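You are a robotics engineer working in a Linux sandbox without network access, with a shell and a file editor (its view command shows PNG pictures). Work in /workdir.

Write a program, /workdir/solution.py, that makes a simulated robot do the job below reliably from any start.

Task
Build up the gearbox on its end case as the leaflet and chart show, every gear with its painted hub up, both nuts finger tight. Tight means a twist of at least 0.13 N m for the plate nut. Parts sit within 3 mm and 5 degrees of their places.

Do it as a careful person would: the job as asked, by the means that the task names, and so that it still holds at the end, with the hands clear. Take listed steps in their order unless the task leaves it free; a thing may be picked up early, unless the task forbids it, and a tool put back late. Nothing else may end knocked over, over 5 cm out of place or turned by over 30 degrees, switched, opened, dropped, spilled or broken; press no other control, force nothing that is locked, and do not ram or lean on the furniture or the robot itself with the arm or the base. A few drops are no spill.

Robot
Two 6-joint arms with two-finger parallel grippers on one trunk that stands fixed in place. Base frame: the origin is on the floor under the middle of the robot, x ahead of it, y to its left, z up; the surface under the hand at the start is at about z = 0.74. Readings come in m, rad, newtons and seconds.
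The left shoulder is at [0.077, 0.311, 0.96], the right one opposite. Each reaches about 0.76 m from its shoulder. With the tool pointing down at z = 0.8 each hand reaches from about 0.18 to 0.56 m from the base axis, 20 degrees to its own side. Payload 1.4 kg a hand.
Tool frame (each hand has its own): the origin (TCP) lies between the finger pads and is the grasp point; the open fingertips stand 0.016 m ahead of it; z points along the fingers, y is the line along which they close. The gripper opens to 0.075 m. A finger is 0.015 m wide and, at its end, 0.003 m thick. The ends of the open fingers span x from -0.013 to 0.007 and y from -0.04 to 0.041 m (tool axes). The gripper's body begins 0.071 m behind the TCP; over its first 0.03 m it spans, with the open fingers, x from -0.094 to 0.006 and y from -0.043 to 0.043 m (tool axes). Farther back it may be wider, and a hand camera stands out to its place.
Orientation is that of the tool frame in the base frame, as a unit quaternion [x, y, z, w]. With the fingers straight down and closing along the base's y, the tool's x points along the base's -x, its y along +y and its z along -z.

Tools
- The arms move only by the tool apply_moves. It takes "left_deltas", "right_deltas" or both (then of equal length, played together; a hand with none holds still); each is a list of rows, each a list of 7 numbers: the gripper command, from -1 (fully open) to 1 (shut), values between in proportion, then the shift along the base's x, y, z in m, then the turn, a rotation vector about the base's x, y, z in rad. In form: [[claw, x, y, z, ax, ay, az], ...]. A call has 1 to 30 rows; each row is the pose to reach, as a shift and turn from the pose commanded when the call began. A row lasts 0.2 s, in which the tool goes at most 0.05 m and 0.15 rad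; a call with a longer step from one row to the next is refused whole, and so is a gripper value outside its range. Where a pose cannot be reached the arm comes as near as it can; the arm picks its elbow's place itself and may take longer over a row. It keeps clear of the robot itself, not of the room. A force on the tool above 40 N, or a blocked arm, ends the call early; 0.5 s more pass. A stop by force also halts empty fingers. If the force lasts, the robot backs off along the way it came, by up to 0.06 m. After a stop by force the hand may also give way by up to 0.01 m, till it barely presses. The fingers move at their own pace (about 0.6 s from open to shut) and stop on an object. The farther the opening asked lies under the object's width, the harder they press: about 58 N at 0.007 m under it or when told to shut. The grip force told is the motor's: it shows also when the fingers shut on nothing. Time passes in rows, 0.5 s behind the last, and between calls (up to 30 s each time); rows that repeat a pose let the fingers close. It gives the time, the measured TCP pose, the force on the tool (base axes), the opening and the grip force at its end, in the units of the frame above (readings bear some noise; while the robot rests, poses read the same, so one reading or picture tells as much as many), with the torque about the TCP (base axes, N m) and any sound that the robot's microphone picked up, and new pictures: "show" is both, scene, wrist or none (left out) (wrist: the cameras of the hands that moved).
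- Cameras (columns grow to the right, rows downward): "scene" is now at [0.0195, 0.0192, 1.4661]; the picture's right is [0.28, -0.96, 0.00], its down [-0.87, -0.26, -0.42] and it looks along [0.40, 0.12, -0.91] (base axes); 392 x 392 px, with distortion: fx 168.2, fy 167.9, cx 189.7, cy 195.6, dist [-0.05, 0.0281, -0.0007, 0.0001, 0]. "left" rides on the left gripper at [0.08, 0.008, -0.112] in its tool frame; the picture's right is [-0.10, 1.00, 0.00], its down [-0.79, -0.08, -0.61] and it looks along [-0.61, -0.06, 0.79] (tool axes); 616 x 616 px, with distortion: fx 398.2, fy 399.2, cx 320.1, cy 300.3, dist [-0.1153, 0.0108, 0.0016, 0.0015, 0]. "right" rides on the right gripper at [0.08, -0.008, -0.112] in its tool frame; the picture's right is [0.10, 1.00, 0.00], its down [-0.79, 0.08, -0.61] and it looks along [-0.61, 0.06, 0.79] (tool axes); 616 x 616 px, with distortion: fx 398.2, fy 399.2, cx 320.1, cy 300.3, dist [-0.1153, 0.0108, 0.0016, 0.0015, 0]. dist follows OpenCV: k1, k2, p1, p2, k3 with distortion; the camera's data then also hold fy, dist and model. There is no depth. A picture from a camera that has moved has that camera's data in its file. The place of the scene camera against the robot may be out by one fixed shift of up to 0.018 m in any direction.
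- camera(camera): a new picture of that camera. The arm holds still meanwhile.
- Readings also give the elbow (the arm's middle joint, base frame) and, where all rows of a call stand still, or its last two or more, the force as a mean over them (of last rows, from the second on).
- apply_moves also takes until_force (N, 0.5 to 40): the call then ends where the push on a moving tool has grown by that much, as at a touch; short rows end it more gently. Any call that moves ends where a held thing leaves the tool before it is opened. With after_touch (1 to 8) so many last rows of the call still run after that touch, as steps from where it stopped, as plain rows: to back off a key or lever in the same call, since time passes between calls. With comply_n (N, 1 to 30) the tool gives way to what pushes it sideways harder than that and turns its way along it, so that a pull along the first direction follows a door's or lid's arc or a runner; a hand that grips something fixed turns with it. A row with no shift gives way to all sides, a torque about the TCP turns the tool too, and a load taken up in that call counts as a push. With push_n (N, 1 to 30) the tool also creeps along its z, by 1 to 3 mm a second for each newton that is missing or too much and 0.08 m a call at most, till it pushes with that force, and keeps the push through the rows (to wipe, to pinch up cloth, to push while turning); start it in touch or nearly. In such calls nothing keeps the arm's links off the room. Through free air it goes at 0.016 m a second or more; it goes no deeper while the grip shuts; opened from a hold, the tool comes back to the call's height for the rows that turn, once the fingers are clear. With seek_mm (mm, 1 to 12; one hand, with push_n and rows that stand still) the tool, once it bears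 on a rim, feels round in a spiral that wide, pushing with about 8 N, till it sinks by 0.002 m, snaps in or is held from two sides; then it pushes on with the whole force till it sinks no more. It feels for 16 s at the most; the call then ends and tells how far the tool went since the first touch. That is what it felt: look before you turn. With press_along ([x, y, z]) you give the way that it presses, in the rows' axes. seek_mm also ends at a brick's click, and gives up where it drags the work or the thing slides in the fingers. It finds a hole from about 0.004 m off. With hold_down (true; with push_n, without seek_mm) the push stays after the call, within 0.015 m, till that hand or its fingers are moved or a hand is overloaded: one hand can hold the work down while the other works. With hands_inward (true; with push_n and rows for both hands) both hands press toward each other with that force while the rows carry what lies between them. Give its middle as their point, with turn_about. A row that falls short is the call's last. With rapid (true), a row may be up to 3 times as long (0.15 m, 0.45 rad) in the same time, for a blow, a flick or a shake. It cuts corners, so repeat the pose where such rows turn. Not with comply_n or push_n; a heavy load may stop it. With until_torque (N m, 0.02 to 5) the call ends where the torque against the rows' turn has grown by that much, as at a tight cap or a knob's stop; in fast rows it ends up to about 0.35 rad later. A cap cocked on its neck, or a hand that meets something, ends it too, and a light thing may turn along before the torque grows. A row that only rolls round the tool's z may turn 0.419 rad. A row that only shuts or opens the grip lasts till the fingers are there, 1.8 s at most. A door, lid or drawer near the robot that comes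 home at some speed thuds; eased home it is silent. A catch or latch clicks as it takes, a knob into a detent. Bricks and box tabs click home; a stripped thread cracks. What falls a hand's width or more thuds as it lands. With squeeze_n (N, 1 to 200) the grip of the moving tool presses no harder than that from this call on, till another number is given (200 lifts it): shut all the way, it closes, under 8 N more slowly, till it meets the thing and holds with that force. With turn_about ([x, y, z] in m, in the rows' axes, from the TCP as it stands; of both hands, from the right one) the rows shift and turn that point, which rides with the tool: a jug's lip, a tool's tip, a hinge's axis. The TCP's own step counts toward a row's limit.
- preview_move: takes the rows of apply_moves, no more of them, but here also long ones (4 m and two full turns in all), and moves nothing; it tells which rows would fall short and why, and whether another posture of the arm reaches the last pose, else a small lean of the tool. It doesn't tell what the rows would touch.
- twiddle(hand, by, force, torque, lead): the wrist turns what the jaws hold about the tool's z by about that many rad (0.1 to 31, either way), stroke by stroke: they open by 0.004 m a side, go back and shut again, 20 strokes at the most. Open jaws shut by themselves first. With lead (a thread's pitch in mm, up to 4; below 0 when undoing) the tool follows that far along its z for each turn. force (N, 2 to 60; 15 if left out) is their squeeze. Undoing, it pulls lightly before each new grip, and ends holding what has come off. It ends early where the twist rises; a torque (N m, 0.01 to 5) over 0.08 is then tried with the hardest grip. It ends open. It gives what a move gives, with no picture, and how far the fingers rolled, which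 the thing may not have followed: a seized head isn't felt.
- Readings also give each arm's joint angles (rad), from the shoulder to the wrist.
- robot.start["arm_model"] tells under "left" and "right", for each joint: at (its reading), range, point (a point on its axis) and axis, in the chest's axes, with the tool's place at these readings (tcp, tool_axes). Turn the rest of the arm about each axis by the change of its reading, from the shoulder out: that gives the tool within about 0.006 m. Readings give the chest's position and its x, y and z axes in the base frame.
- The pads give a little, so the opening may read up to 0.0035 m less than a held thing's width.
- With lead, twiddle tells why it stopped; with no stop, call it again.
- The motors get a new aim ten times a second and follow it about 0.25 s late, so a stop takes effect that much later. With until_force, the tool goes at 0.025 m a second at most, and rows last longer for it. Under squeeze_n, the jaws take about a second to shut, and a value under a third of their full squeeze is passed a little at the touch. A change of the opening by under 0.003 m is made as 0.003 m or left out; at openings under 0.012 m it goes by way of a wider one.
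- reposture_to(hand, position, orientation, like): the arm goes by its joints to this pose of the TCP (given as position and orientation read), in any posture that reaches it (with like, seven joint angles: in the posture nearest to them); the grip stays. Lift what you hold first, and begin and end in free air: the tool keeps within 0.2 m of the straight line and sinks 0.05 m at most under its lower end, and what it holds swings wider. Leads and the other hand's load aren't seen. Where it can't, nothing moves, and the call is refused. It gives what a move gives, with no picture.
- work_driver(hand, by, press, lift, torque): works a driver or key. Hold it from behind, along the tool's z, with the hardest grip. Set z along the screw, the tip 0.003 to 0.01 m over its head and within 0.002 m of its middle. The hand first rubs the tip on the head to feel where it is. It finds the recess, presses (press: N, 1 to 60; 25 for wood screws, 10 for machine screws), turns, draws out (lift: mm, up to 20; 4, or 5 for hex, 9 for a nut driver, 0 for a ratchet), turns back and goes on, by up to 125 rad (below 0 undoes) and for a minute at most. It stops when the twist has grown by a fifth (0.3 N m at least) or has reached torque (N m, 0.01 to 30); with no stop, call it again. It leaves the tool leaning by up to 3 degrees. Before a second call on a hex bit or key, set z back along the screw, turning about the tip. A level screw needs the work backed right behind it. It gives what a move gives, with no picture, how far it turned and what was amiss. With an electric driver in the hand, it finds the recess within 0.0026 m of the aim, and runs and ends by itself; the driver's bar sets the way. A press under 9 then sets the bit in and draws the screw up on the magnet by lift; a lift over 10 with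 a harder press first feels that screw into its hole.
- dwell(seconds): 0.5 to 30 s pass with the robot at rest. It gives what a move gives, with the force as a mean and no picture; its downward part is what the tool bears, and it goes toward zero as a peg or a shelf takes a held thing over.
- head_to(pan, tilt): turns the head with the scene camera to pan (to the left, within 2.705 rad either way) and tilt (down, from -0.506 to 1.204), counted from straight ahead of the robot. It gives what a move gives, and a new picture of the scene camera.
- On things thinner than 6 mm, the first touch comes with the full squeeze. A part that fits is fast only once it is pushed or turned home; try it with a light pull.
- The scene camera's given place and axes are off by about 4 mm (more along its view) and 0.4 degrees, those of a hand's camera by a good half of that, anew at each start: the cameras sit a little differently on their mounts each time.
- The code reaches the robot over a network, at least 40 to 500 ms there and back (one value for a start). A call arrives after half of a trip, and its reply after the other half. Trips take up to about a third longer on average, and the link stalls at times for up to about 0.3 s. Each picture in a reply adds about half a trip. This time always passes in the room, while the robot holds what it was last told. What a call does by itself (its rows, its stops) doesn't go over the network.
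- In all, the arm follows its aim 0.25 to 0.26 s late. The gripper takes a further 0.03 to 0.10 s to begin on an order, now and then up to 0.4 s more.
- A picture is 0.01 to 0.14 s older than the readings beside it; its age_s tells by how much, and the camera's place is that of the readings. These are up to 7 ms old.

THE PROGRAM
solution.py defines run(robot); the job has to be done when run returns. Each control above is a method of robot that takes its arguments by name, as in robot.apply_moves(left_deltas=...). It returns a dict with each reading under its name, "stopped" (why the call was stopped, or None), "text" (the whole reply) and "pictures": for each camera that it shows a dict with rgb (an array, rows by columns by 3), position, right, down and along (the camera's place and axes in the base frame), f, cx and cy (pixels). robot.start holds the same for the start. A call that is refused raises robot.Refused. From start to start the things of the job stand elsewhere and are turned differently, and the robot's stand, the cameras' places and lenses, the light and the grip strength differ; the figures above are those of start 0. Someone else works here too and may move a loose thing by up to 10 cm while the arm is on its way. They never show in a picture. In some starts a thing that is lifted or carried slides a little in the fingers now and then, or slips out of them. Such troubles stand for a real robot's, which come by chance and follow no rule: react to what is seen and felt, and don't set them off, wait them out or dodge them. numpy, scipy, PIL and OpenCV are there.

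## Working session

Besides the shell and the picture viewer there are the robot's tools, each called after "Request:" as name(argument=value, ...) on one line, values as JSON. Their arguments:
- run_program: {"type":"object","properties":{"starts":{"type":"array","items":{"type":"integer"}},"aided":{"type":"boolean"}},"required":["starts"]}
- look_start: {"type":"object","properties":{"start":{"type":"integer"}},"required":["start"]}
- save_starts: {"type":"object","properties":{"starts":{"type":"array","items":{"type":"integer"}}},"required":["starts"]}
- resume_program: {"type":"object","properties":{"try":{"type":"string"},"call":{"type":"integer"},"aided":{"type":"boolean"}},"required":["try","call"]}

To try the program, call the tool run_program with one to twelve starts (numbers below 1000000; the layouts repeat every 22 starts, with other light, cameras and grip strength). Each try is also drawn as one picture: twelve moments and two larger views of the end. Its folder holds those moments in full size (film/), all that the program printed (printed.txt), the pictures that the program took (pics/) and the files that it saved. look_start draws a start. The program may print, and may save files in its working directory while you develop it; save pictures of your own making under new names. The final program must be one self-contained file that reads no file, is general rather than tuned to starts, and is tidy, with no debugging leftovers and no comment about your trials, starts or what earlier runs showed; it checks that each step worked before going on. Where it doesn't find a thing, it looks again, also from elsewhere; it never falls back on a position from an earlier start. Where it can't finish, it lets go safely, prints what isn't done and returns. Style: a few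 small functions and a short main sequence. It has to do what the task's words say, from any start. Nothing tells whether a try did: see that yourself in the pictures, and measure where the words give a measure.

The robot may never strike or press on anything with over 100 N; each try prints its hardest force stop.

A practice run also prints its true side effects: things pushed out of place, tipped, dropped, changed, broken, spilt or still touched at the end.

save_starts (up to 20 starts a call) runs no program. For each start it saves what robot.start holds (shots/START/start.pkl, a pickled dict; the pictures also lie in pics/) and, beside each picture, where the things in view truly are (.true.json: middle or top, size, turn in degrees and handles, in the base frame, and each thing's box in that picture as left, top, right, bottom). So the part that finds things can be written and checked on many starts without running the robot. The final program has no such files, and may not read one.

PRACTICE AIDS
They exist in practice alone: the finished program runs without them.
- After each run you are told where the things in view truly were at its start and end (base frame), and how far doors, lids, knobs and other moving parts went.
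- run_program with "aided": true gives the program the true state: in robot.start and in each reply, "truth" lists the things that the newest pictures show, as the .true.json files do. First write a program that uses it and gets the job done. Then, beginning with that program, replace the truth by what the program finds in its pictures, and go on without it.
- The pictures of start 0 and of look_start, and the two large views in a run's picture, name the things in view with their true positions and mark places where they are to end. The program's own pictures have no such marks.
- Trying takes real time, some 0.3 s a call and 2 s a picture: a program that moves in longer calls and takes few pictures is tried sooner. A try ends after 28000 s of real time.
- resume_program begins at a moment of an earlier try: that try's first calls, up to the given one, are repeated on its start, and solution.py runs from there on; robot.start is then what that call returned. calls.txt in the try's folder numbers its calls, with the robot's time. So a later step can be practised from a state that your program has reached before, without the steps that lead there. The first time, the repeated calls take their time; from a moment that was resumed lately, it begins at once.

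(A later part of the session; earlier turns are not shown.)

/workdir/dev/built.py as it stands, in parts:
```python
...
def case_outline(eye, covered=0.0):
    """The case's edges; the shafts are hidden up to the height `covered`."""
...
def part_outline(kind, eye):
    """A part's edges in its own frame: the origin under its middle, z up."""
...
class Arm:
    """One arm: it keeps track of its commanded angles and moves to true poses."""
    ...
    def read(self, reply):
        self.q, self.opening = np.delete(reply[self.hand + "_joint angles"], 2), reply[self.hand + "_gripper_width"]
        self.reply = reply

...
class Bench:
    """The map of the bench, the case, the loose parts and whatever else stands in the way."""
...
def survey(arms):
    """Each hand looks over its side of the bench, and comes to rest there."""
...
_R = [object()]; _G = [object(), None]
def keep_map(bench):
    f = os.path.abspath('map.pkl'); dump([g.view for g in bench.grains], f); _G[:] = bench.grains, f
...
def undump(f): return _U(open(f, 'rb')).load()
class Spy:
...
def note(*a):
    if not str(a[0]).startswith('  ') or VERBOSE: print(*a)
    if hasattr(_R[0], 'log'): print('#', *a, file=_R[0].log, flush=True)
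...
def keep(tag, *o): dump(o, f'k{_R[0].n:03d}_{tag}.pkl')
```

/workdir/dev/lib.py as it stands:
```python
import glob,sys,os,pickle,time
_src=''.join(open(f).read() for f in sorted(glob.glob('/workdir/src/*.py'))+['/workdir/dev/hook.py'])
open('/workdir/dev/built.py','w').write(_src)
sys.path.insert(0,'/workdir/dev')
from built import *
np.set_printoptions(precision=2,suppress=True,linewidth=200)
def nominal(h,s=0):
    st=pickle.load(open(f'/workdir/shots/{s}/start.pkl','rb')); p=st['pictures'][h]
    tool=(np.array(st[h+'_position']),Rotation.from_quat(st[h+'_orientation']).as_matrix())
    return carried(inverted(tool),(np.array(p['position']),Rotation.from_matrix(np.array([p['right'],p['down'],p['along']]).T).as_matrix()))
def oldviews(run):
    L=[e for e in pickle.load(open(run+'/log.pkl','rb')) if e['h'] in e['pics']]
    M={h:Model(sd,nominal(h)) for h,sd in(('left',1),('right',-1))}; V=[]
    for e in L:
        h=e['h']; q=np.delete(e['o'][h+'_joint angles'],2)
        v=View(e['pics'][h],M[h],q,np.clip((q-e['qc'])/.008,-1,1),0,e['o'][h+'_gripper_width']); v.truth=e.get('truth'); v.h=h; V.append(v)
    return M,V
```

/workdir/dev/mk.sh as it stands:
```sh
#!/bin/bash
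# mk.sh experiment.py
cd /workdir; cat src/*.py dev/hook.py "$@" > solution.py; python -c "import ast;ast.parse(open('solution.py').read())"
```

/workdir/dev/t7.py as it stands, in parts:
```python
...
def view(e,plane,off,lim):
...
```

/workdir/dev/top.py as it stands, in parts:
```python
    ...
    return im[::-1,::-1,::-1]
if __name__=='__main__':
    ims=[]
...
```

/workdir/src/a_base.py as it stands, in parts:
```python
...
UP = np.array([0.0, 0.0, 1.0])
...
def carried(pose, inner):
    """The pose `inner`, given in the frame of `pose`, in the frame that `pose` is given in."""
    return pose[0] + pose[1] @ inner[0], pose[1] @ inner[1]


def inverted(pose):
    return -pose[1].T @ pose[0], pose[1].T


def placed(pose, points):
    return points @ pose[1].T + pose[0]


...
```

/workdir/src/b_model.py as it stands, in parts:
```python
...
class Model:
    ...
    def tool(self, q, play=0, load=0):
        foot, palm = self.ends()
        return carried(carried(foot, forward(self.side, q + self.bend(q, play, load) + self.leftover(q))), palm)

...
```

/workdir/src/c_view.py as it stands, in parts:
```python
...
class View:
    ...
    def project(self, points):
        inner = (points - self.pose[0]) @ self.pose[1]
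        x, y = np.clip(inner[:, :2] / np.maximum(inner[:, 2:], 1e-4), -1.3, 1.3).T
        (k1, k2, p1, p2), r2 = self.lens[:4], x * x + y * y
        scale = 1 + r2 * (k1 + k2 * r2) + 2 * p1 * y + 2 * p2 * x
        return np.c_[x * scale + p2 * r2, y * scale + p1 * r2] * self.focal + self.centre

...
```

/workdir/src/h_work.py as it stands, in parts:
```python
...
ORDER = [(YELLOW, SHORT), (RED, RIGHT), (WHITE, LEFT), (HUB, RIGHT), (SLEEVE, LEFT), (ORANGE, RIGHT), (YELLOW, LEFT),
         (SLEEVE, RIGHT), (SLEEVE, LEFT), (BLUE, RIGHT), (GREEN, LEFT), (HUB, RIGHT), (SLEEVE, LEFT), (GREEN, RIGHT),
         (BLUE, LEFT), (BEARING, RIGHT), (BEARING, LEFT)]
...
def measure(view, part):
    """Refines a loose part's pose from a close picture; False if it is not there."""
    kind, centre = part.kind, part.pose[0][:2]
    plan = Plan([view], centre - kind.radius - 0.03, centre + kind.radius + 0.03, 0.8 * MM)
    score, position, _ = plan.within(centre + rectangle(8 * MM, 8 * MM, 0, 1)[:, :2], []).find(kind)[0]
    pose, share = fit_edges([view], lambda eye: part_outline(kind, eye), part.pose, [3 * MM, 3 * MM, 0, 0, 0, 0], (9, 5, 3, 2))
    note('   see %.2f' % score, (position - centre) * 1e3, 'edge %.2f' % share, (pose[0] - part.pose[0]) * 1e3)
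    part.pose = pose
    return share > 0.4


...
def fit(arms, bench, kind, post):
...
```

Request:
run_program(starts=[0,8])

```text
start 0: the program crashed; ended at 84 s after 20 calls; force stops 0; side effects: none; picture: runs/010_start0/film.png
truly, at the start (base frame, m): eighteen tooth gear middle [0.593, 0.49, 0.75], turned -88.0 degrees; forty tooth gear middle [0.469, 0.716, 0.75], turned -24.0 degrees; twenty-three tooth gear middle [0.406, 0.601, 0.75], turned -47.0 degrees; spacer sleeve middle [0.394, -0.055, 0.745], turned -145.0 degrees; synchro hub middle [0.575, -0.232, 0.745], turned -58.0 degrees; twenty-three tooth gear middle [0.26, 0.324, 0.75], turned 103.0 degrees; thirty-five tooth gear middle [0.306, 0.508, 0.75], turned 41.0 degrees; spacer sleeve middle [0.268, -0.258, 0.745], turned 68.0 degrees; spacer sleeve middle [0.394, -0.133, 0.745], turned 134.0 degrees; twenty-seven tooth gear middle [0.291, 0.631, 0.75], turned 57.0 degrees; thirty-one tooth gear middle [0.413, 0.49, 0.75], turned 100.0 degrees; spacer sleeve middle [0.258, 0.039, 0.745], turned 49.0 degrees; synchro hub middle [0.26, -0.166, 0.745], turned -34.0 degrees; thirty-one tooth gear middle [0.566, 0.388, 0.75], turned 22.0 degrees; twenty-seven tooth gear middle [0.436, 0.395, 0.75], turned 158.0 degrees; sealed bearing middle [0.361, -0.214, 0.746], turned -64.0 degrees
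truly, at the end (base frame, m): eighteen tooth gear middle [0.593, 0.49, 0.75], turned -88.0 degrees; forty tooth gear middle [0.469, 0.716, 0.75], turned -24.0 degrees; twenty-three tooth gear middle [0.406, 0.601, 0.75], turned -47.0 degrees; spacer sleeve middle [0.394, -0.055, 0.745], turned -145.0 degrees; synchro hub middle [0.575, -0.232, 0.745], turned -58.0 degrees; twenty-three tooth gear middle [0.26, 0.324, 0.75], turned 103.0 degrees; thirty-five tooth gear middle [0.306, 0.508, 0.75], turned 41.0 degrees; spacer sleeve middle [0.268, -0.258, 0.745], turned 68.0 degrees; spacer sleeve middle [0.394, -0.133, 0.745], turned 134.0 degrees; twenty-seven tooth gear middle [0.291, 0.631, 0.75], turned 57.0 degrees; thirty-one tooth gear middle [0.413, 0.49, 0.75], turned 100.0 degrees; spacer sleeve middle [0.258, 0.039, 0.745], turned 49.0 degrees; synchro hub middle [0.26, -0.166, 0.745], turned -34.0 degrees; thirty-one tooth gear middle [0.566, 0.388, 0.75], turned 22.0 degrees; twenty-seven tooth gear middle [0.436, 0.395, 0.75], turned 158.0 degrees; sealed bearing middle [0.361, -0.214, 0.746], turned -64.0 degrees
yellow gear left cost 2.2 [ 50.   25.7 -29.9] fall 0.0
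Traceback (most recent call last):
  File "solution.py", line 1229, in run
    fit(arms,bench,kind,post)
    ~~~^^^^^^^^^^^^^^^^^^^^^^
  File "solution.py", line 1177, in fit
    pick(bench, part, take)
    ~~~~^^^^^^^^^^^^^^^^^^^
  File "solution.py", line 1117, in pick
    raise Trouble(f"the {kind.name} is not where it was")
<run_path>.Trouble: the yellow gear is not where it was

start 8: the program crashed; ended at 80 s after 20 calls; force stops 0; side effects: none; picture: runs/010_start8/film.png
truly, at the start (base frame, m): eighteen tooth gear middle [0.582, 0.22, 0.75], turned 62.0 degrees; forty tooth gear middle [0.644, 0.413, 0.75], turned -104.0 degrees; twenty-three tooth gear middle [0.524, 0.423, 0.75], turned -44.0 degrees; spacer sleeve middle [0.449, -0.456, 0.745], turned -121.0 degrees; synchro hub middle [0.569, -0.42, 0.745], turned -167.0 degrees; twenty-three tooth gear middle [0.355, 0.176, 0.75], turned 33.0 degrees; thirty-five tooth gear middle [0.397, 0.303, 0.75], turned 107.0 degrees; spacer sleeve middle [0.405, -0.315, 0.745], turned -75.0 degrees; spacer sleeve middle [0.717, -0.224, 0.745], turned 3.0 degrees; twenty-seven tooth gear middle [0.421, 0.426, 0.75], turned 104.0 degrees; thirty-one tooth gear middle [0.583, 0.311, 0.75], turned -4.0 degrees; spacer sleeve middle [0.482, -0.321, 0.745], turned -50.0 degrees; synchro hub middle [0.368, -0.011, 0.745], turned -100.0 degrees; thirty-one tooth gear middle [0.653, -0.072, 0.75], turned -87.0 degrees; twenty-seven tooth gear middle [0.507, 0.215, 0.75], turned 23.0 degrees; sealed bearing middle [0.344, -0.251, 0.746], turned 25.0 degrees
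truly, at the end (base frame, m): eighteen tooth gear middle [0.582, 0.22, 0.75], turned 62.0 degrees; forty tooth gear middle [0.644, 0.413, 0.75], turned -104.0 degrees; twenty-three tooth gear middle [0.524, 0.423, 0.75], turned -44.0 degrees; spacer sleeve middle [0.449, -0.456, 0.745], turned -121.0 degrees; synchro hub middle [0.569, -0.42, 0.745], turned -167.0 degrees; twenty-three tooth gear middle [0.355, 0.176, 0.75], turned 33.0 degrees; thirty-five tooth gear middle [0.397, 0.303, 0.75], turned 107.0 degrees; spacer sleeve middle [0.405, -0.315, 0.745], turned -75.0 degrees; spacer sleeve middle [0.717, -0.224, 0.745], turned 3.0 degrees; twenty-seven tooth gear middle [0.421, 0.426, 0.75], turned 104.0 degrees; thirty-one tooth gear middle [0.583, 0.311, 0.75], turned -4.0 degrees; spacer sleeve middle [0.482, -0.321, 0.745], turned -50.0 degrees; synchro hub middle [0.368, -0.011, 0.745], turned -100.0 degrees; thirty-one tooth gear middle [0.653, -0.072, 0.75], turned -87.0 degrees; twenty-seven tooth gear middle [0.507, 0.215, 0.75], turned 23.0 degrees; sealed bearing middle [0.344, -0.251, 0.746], turned 25.0 degrees
yellow gear left cost 1.8 [ 55.   15.7 -15.5] fall 0.0
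Traceback (most recent call last):
  File "solution.py", line 1229, in run
    fit(arms,bench,kind,post)
    ~~~^^^^^^^^^^^^^^^^^^^^^^
  File "solution.py", line 1177, in fit
    pick(bench, part, take)
    ~~~~^^^^^^^^^^^^^^^^^^^
  File "solution.py", line 1117, in pick
    raise Trouble(f"the {kind.name} is not where it was")
<run_path>.Trouble: the yellow gear is not where it was
```

```bash
cd /workdir && tail -n 6 runs/010_start0/log.txt runs/010_start8/log.txt | cut -c1-250; python dev/mont.py pics/m.png 2 1 180 runs/010_start0/pics/020_left.png runs/010_start8/pics/020_left.png; cat dev/mont.py
```

```text
==> runs/010_start0/log.txt <==
# yellow gear left cost 2.2 [ 50.   25.7 -29.9] fall 0.0
19 79.4 apply_moves {'left_deltas': 15, 'show': 'none'} None []
20 83.5 apply_moves {'left_deltas': 17, 'show': 'wrist'} None []
#    hover [-0.6  2.6  1.5  2.9 -0.9  5.9] bias [-2.4 -1.7 -3.1  2.2  1.4 -0. ]
#    loc 7 [ 1.8 -1.2  0.2 -0.  -0.4 -1.7]
#    see 0.33 [0.4 0.6] edge 0.24 [ 0.1 -0.5  0. ]

==> runs/010_start8/log.txt <==
# yellow gear left cost 1.8 [ 55.   15.7 -15.5] fall 0.0
19 76.0 apply_moves {'left_deltas': 16, 'show': 'none'} None []
20 80.0 apply_moves {'left_deltas': 17, 'show': 'wrist'} None []
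#    hover [ 0.3 -1.6  0.3  0.7 -1.6 -2.1] bias [ 2.3 -1.1  1.2 -2.2  1.2  0.7]
#    loc 0 [ 0.  0.  0. -0. -0.  0.]
#    see 0.07 [-5.7 -0.8] edge 0.34 [-0.5  0.  -0. ]
import sys,cv2,numpy as np,os
# mont.py out cols scale rot files...
out,cols,sc,rot=sys.argv[1],int(sys.argv[2]),float(sys.argv[3]),int(sys.argv[4])
ims=[]
for f in sys.argv[5:]:
    im=cv2.imread(f)
    if rot: im=im[::-1,::-1].copy()
    im=cv2.resize(im,(int(616*sc),int(616*sc)),interpolation=cv2.INTER_CUBIC if sc>1 else cv2.INTER_AREA)
    cv2.putText(im,os.path.basename(f)[:-4],(3,14),0,0.5,(0,0,255),1)
    ims.append(im)
while len(ims)%cols: ims.append(ims[0]*0)
cv2.imwrite(out,np.vstack([np.hstack(ims[i:i+cols]) for i in range(0,len(ims),cols)]))[ WARN:0@0.008] global loadsave.cpp:275 findDecoder imread_('runs/010_start0/pics/020_left.png'): can't open/read file: check file path/integrity
Traceback (most recent call last):
  File "/workdir/dev/mont.py", line 7, in <module>
    if rot: im=im[::-1,::-1].copy()
               ~~^^^^^^^^^^^
TypeError: 'NoneType' object is not subscriptable
```

View /workdir/pics/m.png

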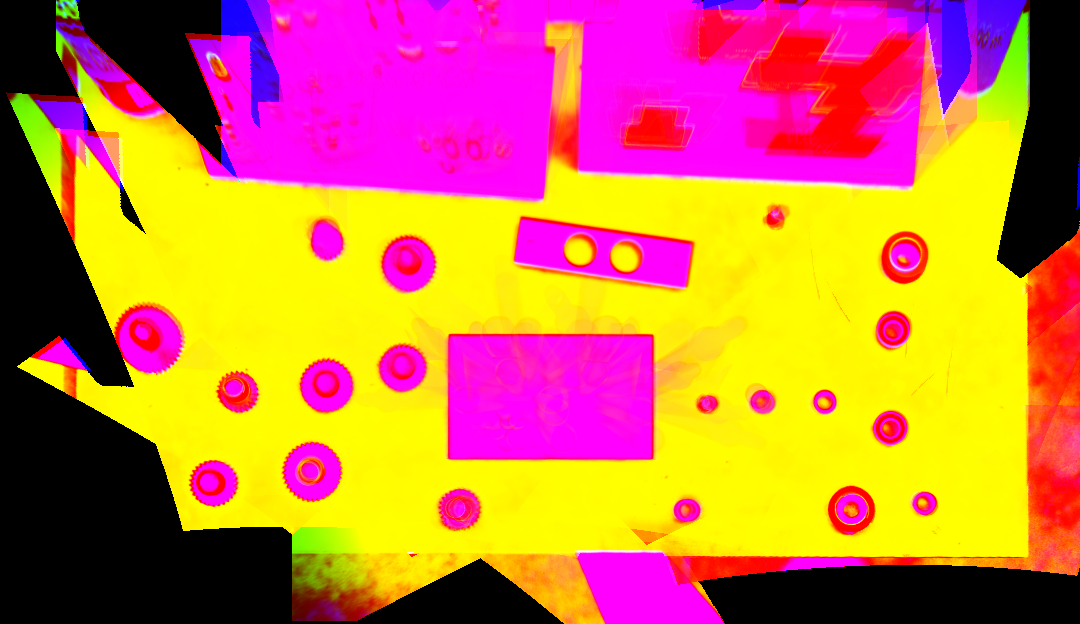

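```bash
cd /workdir && ls runs/010_start0/pics | tail -4; cat runs/010_start0/calls.txt | tail -3;  python dev/mont.py pics/m.png 2 1.3 180 $(ls runs/010_start0/pics/*left.png | tail -1) $(ls runs/010_start8/pics/*left.png | tail -1)
```

```text
025_right.json
025_right.png
029_left.json
029_left.png
18 49.1 s apply_moves
19 79.4 s apply_moves
20 83.5 s apply_moves
```

View /workdir/pics/m.png

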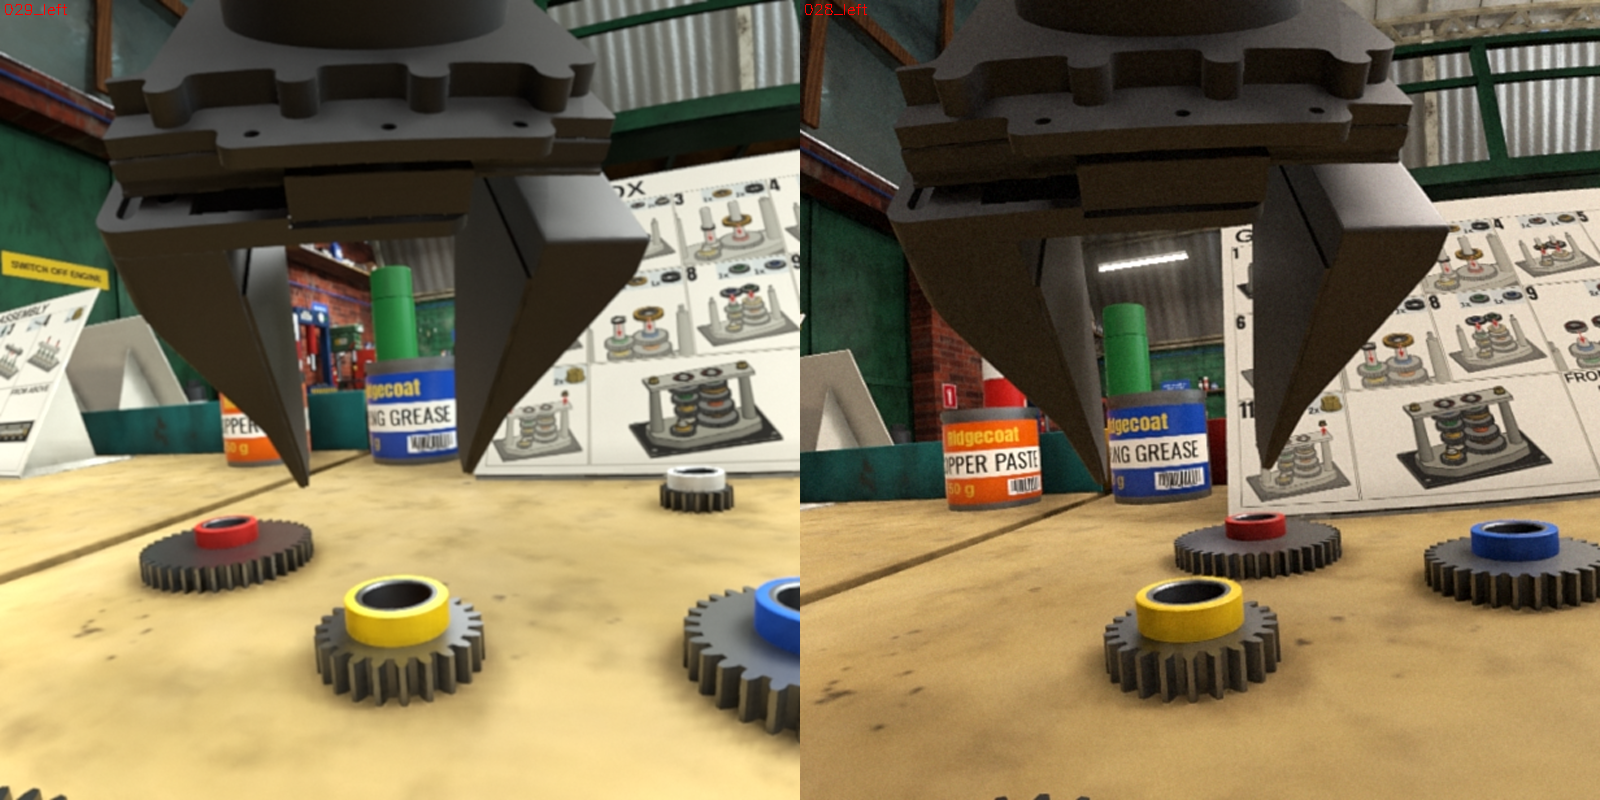

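```bash
cd /workdir && python - <<'E'
s=open('src/h_work.py').read()
s=s.replace("    kind, centre = part.kind, part.pose[0][:2]\n","    kind, centre = part.kind, part.pose[0][:2]\n    keep('see', view, part)\n")
s=s.replace("return share > 0.4","return True")
open('src/h_work.py','w').write(s)
E
cat > dev/e6.py <<'E'
def run(robot):
    robot=_R[0]=Spy(robot)
    arms=[Arm(robot,h) for h in('left','right')]
    bench=Bench(survey(arms)); keep_map(bench)
    try:
        for kind,post in ORDER:
            keep('state',arms,bench)
            fit(arms,bench,kind,post)
    except Trouble as e: note('TROUBLE',e)
    keep('state',arms,bench)
E
dev/mk.sh dev/e6.py
```

```text
(no output)
```

Request:
run_program(starts=[0,8])

```text
start 0: the program ran to its end; ended at 211 s after 52 calls; force stops 0; side effects: none; picture: runs/011_start0/film.png
truly, at the start (base frame, m): eighteen tooth gear middle [0.593, 0.49, 0.75], turned -88.0 degrees; forty tooth gear middle [0.469, 0.716, 0.75], turned -24.0 degrees; twenty-three tooth gear middle [0.406, 0.601, 0.75], turned -47.0 degrees; spacer sleeve middle [0.394, -0.055, 0.745], turned -145.0 degrees; synchro hub middle [0.575, -0.232, 0.745], turned -58.0 degrees; twenty-three tooth gear middle [0.26, 0.324, 0.75], turned 103.0 degrees; thirty-five tooth gear middle [0.306, 0.508, 0.75], turned 41.0 degrees; spacer sleeve middle [0.268, -0.258, 0.745], turned 68.0 degrees; spacer sleeve middle [0.394, -0.133, 0.745], turned 134.0 degrees; twenty-seven tooth gear middle [0.291, 0.631, 0.75], turned 57.0 degrees; thirty-one tooth gear middle [0.413, 0.49, 0.75], turned 100.0 degrees; spacer sleeve middle [0.258, 0.039, 0.745], turned 49.0 degrees; synchro hub middle [0.26, -0.166, 0.745], turned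 -34.0 degrees; thirty-one tooth gear middle [0.566, 0.388, 0.75], turned 22.0 degrees; twenty-seven tooth gear middle [0.436, 0.395, 0.75], turned 158.0 degrees; sealed bearing middle [0.361, -0.214, 0.746], turned -64.0 degrees
truly, at the end (base frame, m): eighteen tooth gear middle [0.4, 0.239, 0.78], turned -118.0 degrees; forty tooth gear middle [0.4, 0.181, 0.78], turned -56.0 degrees; twenty-three tooth gear middle [0.365, 0.259, 0.78], turned -103.0 degrees; synchro hub middle [0.575, -0.232, 0.745], turned -58.0 degrees; twenty-three tooth gear middle [0.26, 0.324, 0.75], turned 103.0 degrees; thirty-five tooth gear middle [0.306, 0.508, 0.75], turned 41.0 degrees; spacer sleeve middle [0.268, -0.258, 0.745], turned 68.0 degrees; spacer sleeve middle [0.394, -0.133, 0.745], turned 134.0 degrees; twenty-seven tooth gear middle [0.291, 0.631, 0.75], turned 57.0 degrees; thirty-one tooth gear middle [0.413, 0.49, 0.75], turned 100.0 degrees; synchro hub middle [0.331, -0.103, 0.745], turned -36.0 degrees; thirty-one tooth gear middle [0.566, 0.388, 0.75], turned 22.0 degrees; twenty-seven tooth gear middle [0.436, 0.395, 0.75], turned 158.0 degrees; sealed bearing middle [0.361, -0.214, 0.746], turned -64.0 degrees; sealed bearing middle [0.483, -0.218, 0.746], turned -106.0 degrees; bearing plate middle [0.579, 0.145, 0.745], turned 82.0 degrees
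yellow gear left cost 2.2 [ 50.   25.8 -29.9] fall 0.0
room 10.983386610385057
red gear left cost 2.1 [35.  37.7  3.5] fall 40.0
white gear left cost 1.9 [ 35.   12.  -17.5] fall 40.0
brass hub left cost 2.0 [ 20.  -73.9 -79. ] fall 40.0
TROUBLE the brass hub was not gripped

start 8: the program ran to its end; ended at 263 s after 69 calls; force stops 0; side effects: gb ring20 is still touched; picture: runs/011_start8/film.png
truly, at the start (base frame, m): eighteen tooth gear middle [0.582, 0.22, 0.75], turned 62.0 degrees; forty tooth gear middle [0.644, 0.413, 0.75], turned -104.0 degrees; twenty-three tooth gear middle [0.524, 0.423, 0.75], turned -44.0 degrees; spacer sleeve middle [0.449, -0.456, 0.745], turned -121.0 degrees; synchro hub middle [0.569, -0.42, 0.745], turned -167.0 degrees; twenty-three tooth gear middle [0.355, 0.176, 0.75], turned 33.0 degrees; thirty-five tooth gear middle [0.397, 0.303, 0.75], turned 107.0 degrees; spacer sleeve middle [0.405, -0.315, 0.745], turned -75.0 degrees; spacer sleeve middle [0.717, -0.224, 0.745], turned 3.0 degrees; twenty-seven tooth gear middle [0.421, 0.426, 0.75], turned 104.0 degrees; thirty-one tooth gear middle [0.583, 0.311, 0.75], turned -4.0 degrees; spacer sleeve middle [0.482, -0.321, 0.745], turned -50.0 degrees; synchro hub middle [0.368, -0.011, 0.745], turned -100.0 degrees; thirty-one tooth gear middle [0.653, -0.072, 0.75], turned -87.0 degrees; twenty-seven tooth gear middle [0.507, 0.215, 0.75], turned 23.0 degrees; sealed bearing middle [0.344, -0.251, 0.746], turned 25.0 degrees
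truly, at the end (base frame, m): eighteen tooth gear middle [0.5, 0.039, 0.78], turned 58.0 degrees; forty tooth gear middle [0.649, 0.415, 0.75], turned -106.0 degrees; twenty-three tooth gear middle [0.465, 0.059, 0.78], turned -78.0 degrees; spacer sleeve middle [0.449, -0.456, 0.745], turned -121.0 degrees; synchro hub middle [0.5, -0.019, 0.775], turned -82.0 degrees; twenty-three tooth gear middle [0.355, 0.176, 0.75], turned 33.0 degrees; thirty-five tooth gear middle [0.397, 0.303, 0.75], turned 107.0 degrees; spacer sleeve middle [0.717, -0.224, 0.745], turned 3.0 degrees; twenty-seven tooth gear middle [0.421, 0.426, 0.75], turned 104.0 degrees; thirty-one tooth gear middle [0.583, 0.311, 0.75], turned -4.0 degrees; spacer sleeve middle [0.505, 0.042, 0.903], turned -41.0 degrees; synchro hub middle [0.368, -0.011, 0.745], turned -100.0 degrees; thirty-one tooth gear middle [0.653, -0.072, 0.75], turned -87.0 degrees; twenty-seven tooth gear middle [0.507, 0.215, 0.75], turned 23.0 degrees; sealed bearing middle [0.344, -0.251, 0.746], turned 25.0 degrees; sealed bearing middle [0.669, -0.363, 0.746], turned -6.0 degrees
yellow gear left cost 1.8 [ 55.   15.8 -15.5] fall 0.0
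red gear left cost 2.1 [35.  11.7 -5.7] fall 40.0
  ! 33 stopped in row 7 (left hand): the held thing left the tool; the commanded pose is now the measured one ['stopped in row 7 (left hand): the held thing left the tool; the commanded pose is now the measured one']
white gear left cost 1.9 [ 35.   -8.1 -15.4] fall 40.0
brass hub right cost 2.0 [ 30.  -12.6  70.8] fall 40.0
sleeve right cost 2.0 [30.  -2.   8.4] fall 32.0
TROUBLE the sleeve did not go on its shaft
```

```bash
cd /workdir; grep '^#' runs/011_start0/log.txt | cut -c1-150; echo; grep '^#' runs/011_start8/log.txt | cut -c1-150; ls runs/011_start8
```

```text
# yellow gear left cost 2.2 [ 50.   25.8 -29.9] fall 0.0
#    hover [-0.3  2.6  1.4  2.6  1.1  4.6] bias [-2.  -0.9 -5.3  4.9  1.4 -0.9]
#    loc 7 [ 0.7 -1.4  0.1 -0.4 -0.2 -0.7]
#    see 0.34 [0.3 0.2] edge 0.38 [1.3 0.8 0. ]
#    down [ 0.1 -2.  -0.6 -0.8  1.1 -4. ] width 28.6
# room 10.983386610385057
#    hover [-2.1  1.4 -1.8  5.4 12.3  7.5] bias [-0.1 -1.5 -0.3  9.7  5.1  0.6] width 28.6
#    loc 0 [ 0.  0. -0.  0. -0. -0.]
#    on [ 1.5 -0.9  1.6 -1.5 -7.1 -3.2] [-0.9, 0.6, -0.9]
#    low [ 2.4 -1.2  3.6 -1.7 -2.  -4.6] [-0.6, 0.7, 0.7]
# red gear left cost 2.1 [35.  37.7  3.5] fall 40.0
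#    hover [-0.3  0.6  4.3  5.2 -5.   3.6] bias [-0.3 -8.7  5.3 -2.2  1.   1.5]
#    loc 55 [-0.4  0.5 -0.2  0.5  1.5 -0.7]
#    see 0.73 [ 0.1 -0.4] edge 0.20 [-1.9 -0.7 -0. ]
#    down [ 2.2  0.5 -0.4  1.5 -1.6 -1.3] width 29.1
#    hover [-4.1  0.1 -2.9  8.1 18.8 -7.9] bias [ 2.1  2.1  0.8 12.2  0.5 -2.6] width 29.1
#    loc 136 [ 0.3  0.2  0.2 -3.4 -1.   1.8]
#    on [-0.8  0.4 -0.8 -3.8  5.   1.3] [0.1, 0.9, -4.5]
#    low [ 0.4  0.4  8.4 -0.7 10.6  1.2] [0.0, 0.1, -3.0]
# white gear left cost 1.9 [ 35.   12.  -17.5] fall 40.0
#    hover [ 1.2  1.4  2.7  3.4 -2.7 -0.5] bias [-0.6 -0.6 -7.   4.4  0.6 -1.7]
#    loc 83 [-0.   0.2 -0.1 -1.3 -0.5  1.9]
#    see 0.64 [-0.  -0.2] edge 0.30 [-0.7 -1.3 -0. ]
#    down [-0.9 -0.7 -0.5  0.5  2.9  0.7] width 28.5
#    hover [-0.9  0.4 -0.4  6.   6.7  1.8] bias [ 1.2  1.5 -3.3  6.4  3.8  0.3] width 28.5
#    loc 87 [-0.4 -0.1  0.  -0.2  1.  -0.7]
#    on [-3.1  1.3 -1.4  2.   8.8  0.8] [-2.1, -0.4, -0.9]
#    low [-2.   0.6  6.3  2.  11.6 -1.9] [-0.5, 0.2, 1.8]
# brass hub left cost 2.0 [ 20.  -73.9 -79. ] fall 40.0
#    hover [-0.5 -2.9  4.3 -8.3  0.   5. ] bias [ 1.1 -2.4 -8.4  4.2 -0.4  5. ]
#    loc 74 [ 0.3  0.6 -0.1  1.5 -1.2 -1.2]
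#    see 0.00 [ 3.6 -2.8] edge 0.00 [0. 0. 0.]
#    down [-1.2  0.9 -1.5  4.4 -0.  -8.2] width 0.0
# TROUBLE the brass hub was not gripped

# yellow gear left cost 1.8 [ 55.   15.8 -15.5] fall 0.0
#    hover [-0.5 -1.4  0.1 -0.2 -1.4 -1.5] bias [ 1.5 -1.6  3.7 -3.   0.5  0.9]
#    loc 0 [ 0.  0.  0. -0. -0.  0.]
#    see 0.00 [-7.6  0.4] edge 0.43 [3.  0.9 0. ]
#    down [ 1.7  1.1  0.4 -2.7 -3.   1.3] width 28.7
#    hover [-0.7 -2.7 -0.  -1.4  2.9 -4.8] bias [ 2.6  0.8 -4.4  3.4 -0.9  1.7] width 28.7
#    loc 0 [ 0.  0.  0. -0. -0.  0.]
#    on [ 2.  -0.3  0.6 -4.9 -4.9  4.3] [2.4, -0.5, -1.5]
#    low [ 2.4 -0.6  8.9 -4.8 -4.7  4.4] [-0.2, 1.0, 1.5]
# red gear left cost 2.1 [35.  11.7 -5.7] fall 40.0
#    hover [  3.5   0.3   7.6   0.1 -14.5   0.1] bias [ 0.  -5.4 -9.2  3.1 -1.6  1.1]
#    loc 74 [ 0.3  0.7 -1.4 -0.7  2.5 -0.1]
#    see 0.65 [-0.2 -0.1] edge 0.45 [-0.1  0.  -0. ]
#    down [-1.9  1.5  1.   0.6 -2.9 -1.8] width 29.0
#    hover [ -3.   -5.9  -7.2 -32.8  31.5   4.3] bias [ -0.7  10.5  -1.8  -1.2 -24.   20.4] width 0.0
#    loc 90 [-0.1 -2.6  0.5 -2.5 -3.1 -5.1]
#    on [  1.4  -7.    0.2 -23.   -0.6  -4.1] [0.0, 0.9, 1.0]
#    low [  2.7  -9.4  73.6 -29.  -59.8  -8.5] [-10.5, 5.6, 21.5]
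# white gear left cost 1.9 [ 35.   -8.1 -15.4] fall 40.0
#    hover [-0.6 -0.2 -0.7  0.4  2.9  2.3] bias [ 0.5  0.7 -0.1  1.3  1.3  1.8]
#    loc 70 [-0.6  0.3 -0.8  1.   2.5 -0.4]
#    see 0.67 [-0.7 -0.1] edge 0.41 [-0.9 -1.1  0. ]
#    down [ 0.5  1.3 -0.8  0.   2.9  2.2] width 28.6
#    hover [-0.1 -0.9  1.1  1.7  3.5  1.7] bias [  1.    3.3 -10.7   9.6   1.2   2.4] width 28.6
#    loc 87 [-0.4 -0.1 -0.9  1.1  2.7 -0.8]
#    on [-2.6  0.2 -2.8  1.9  7.6 -5.5] [-0.4, 0.6, -2.7]
#    low [-2.4 -0.3 14.9 -5.6 -2.1 -4.4] [-1.3, 0.3, 1.2]
# brass hub right cost 2.0 [ 30.  -12.6  70.8] fall 40.0
#    hover [ 5.4  1.5  1.7 -7.   7.9 -0.2] bias [  5.   14.6 -24.   24.    8.5   2.5]
#    loc 89 [ 0.1  0.5  0.6  0.2 -1.8 -1. ]
#    see 0.99 [ 0.4 -0. ] edge 0.83 [ 0.2  0.1 -0. ]
#    down [ 2.2 -0.2  0.8 -4.1 -4.6 -1.2] width 54.800000000000004
#    hover [  2.1   0.8   0.  -14.9  -3.8  -5.1] bias [  2.7  12.5 -24.   13.9  13.5   2.3] width 54.699999999999996
#    loc 184 [ 1.4 -1.3 -0.6 -1.7  1.  -2.6]
#    on [ 0.9  0.2  0.9 -5.3  1.2  0.6] [0.1, -0.5, -0.9]
#    low [  1.    0.2  17.2   0.4 -10.5  -0.7] [0.1, -0.4, -0.1]
# sleeve right cost 2.0 [30.  -2.   8.4] fall 32.0
#    hover [ 1.1  1.  -2.3 -8.4 17.3 -3.7] bias [  4.1  12.8 -18.3  18.1   9.7   3.6]
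#    loc 93 [-0.1 -0.4 -0.3 -0.1  0.8 -0.3]
#    see 0.95 [ 2.3 -0.9] edge 0.59 [ 2.6 -1.  -0. ]
#    down [ 4.3  0.9  4.2 -3.6 -8.   5.3] width 26.599999999999998
#    hover [ 3.1  2.5 -2.7 -6.2 11.2 -2.1] bias [ -0.5  24.  -24.   24.   -1.3   1.5] width 26.599999999999998
#    loc 139 [-0.8  0.4  0.2  0.5 -0.9  2.3]
#    on [  4.5   1.7  12.2  13.8 -18.1  -2.1] [-0.7, -1.5, -0.7]
# TROUBLE the sleeve did not go on its shaft
calls.txt
film
film.png
k018_state.pkl
k020_see.pkl
k022_grip.pkl
k024_over.pkl
k028_after.pkl
k028_state.pkl
k030_see.pkl
k032_grip.pkl
k036_over.pkl
k040_after.pkl
k040_state.pkl
k043_see.pkl
k045_grip.pkl
k047_over.pkl
k051_after.pkl
k051_state.pkl
k054_see.pkl
k056_grip.pkl
k058_over.pkl
k062_after.pkl
k062_state.pkl
k064_see.pkl
k066_grip.pkl
k068_over.pkl
k069_state.pkl
log.txt
map.pkl
pics
printed.txt
solution.py
```

View /workdir/runs/011_start8/film.png

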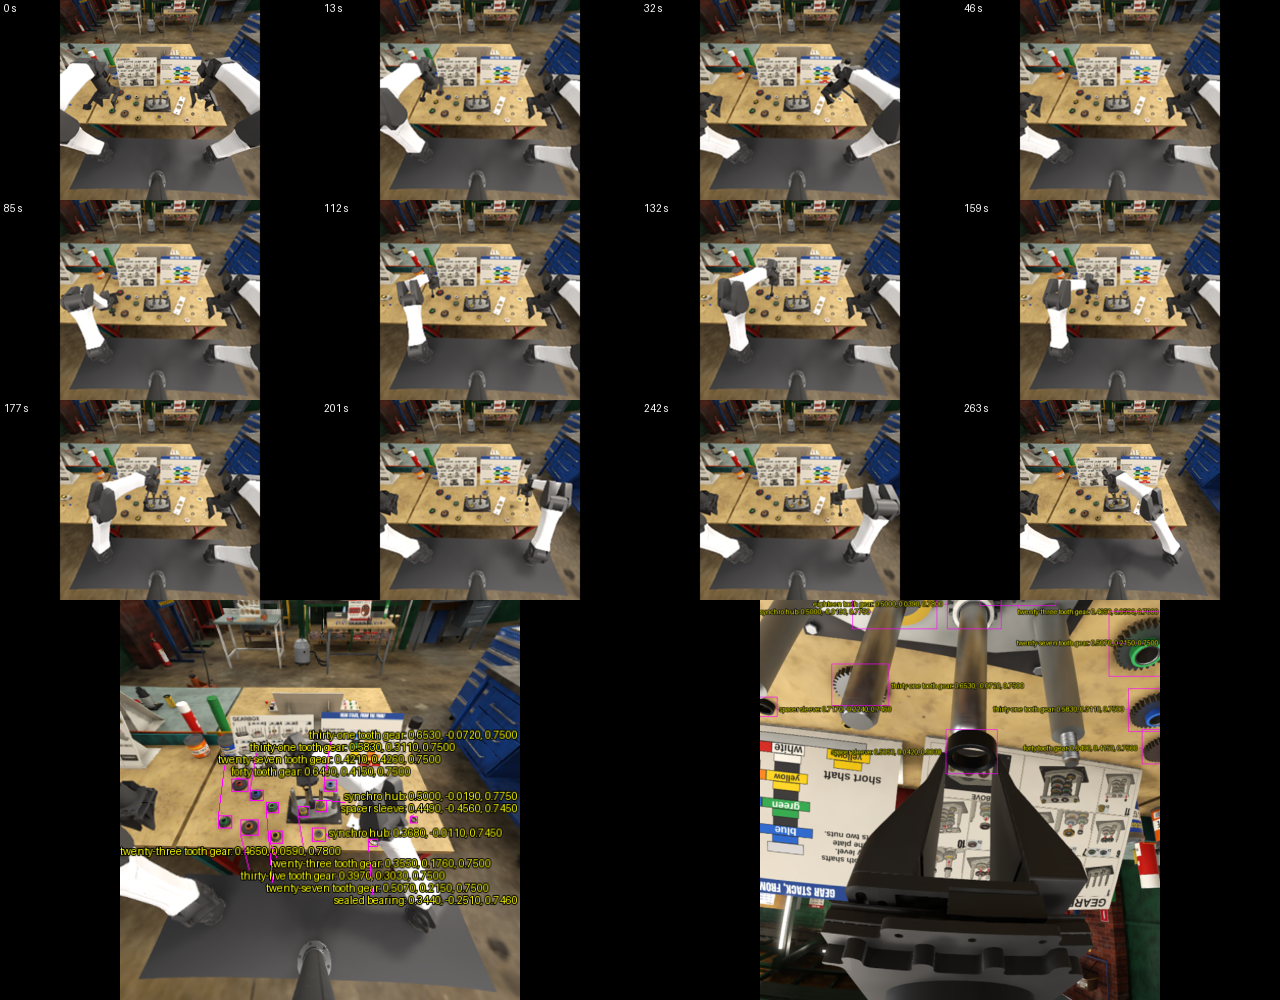

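```bash
cd /workdir && cat > dev/ov.py <<'E'
import sys; sys.path.insert(0,'/workdir/dev')
from lib import *
def crop(view,centre,sets,half=70,sc=4,label='',gamma=.7):
    c=np.clip(view.project(centre[None])[0].astype(int),half,616-half); x0,y0=c-half
    im=cv2.resize(view.rgb[y0:y0+2*half,x0:x0+2*half],None,fx=sc,fy=sc,interpolation=cv2.INTER_CUBIC)
    im=np.ascontiguousarray((255*(im[...,::-1]/255.)**gamma).astype(np.uint8))
    for pts,col in sets:
        for p in view.project(pts): cv2.circle(im,tuple(np.rint((p-(x0,y0)+.5)*sc-.5).astype(int).tolist()),1,col,-1)
    im=np.ascontiguousarray(im[::-1,::-1]); cv2.putText(im,label,(3,14),0,.5,(0,0,255),1); return im
def sheet(ims,cols,out='/workdir/pics/m.png'):
    ims=list(ims)
    while len(ims)%cols: ims.append(ims[0]*0)
    cv2.imwrite(out,np.vstack([np.hstack(ims[i:i+cols]) for i in range(0,len(ims),cols)]))
def outl(view,kind,pose): return placed(pose,part_outline(kind,placed(inverted(pose),view.pose[0]))[:,:3])
def caseo(view,case): return placed(case,case_outline(placed(inverted(case),view.pose[0]))[:,:3])
def show(f,**k):
    o=undump(f); v=o[0]; lab=f.split('/')[-2][4:]+f.split('/')[-1][:-4]
    if '_see' in f or '_grip' in f: return crop(v,o[1].pose[0]+UP*.01,[(outl(v,o[1].kind,o[1].pose),(255,0,255))],label=lab,**k)
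    if '_over' in f:
        P=carried(v.tool(),o[1].pose); return crop(v,P[0],[(outl(v,o[1].kind,P),(255,0,255)),(caseo(v,o[3]),(0,255,0))],label=lab,**k)
    if '_after' in f: return crop(v,o[1][-1].pose[0]+UP*.01,[(outl(v,o[1][-1].kind,o[1][-1].pose),(255,0,255)),(caseo(v,o[2]),(0,255,0))],label=lab,**k)
if __name__=='__main__':
    cols,half,sc=map(int,sys.argv[1:4])
    sheet([show(f,half=half,sc=sc) for f in sys.argv[4:]],cols)
E
r=runs/011_start8; python dev/ov.py 3 75 3 $r/k0{43_see,45_grip,47_over,54_see,56_grip,58_over,64_see,66_grip,68_over}.pkl
```

```text
(no output)
```

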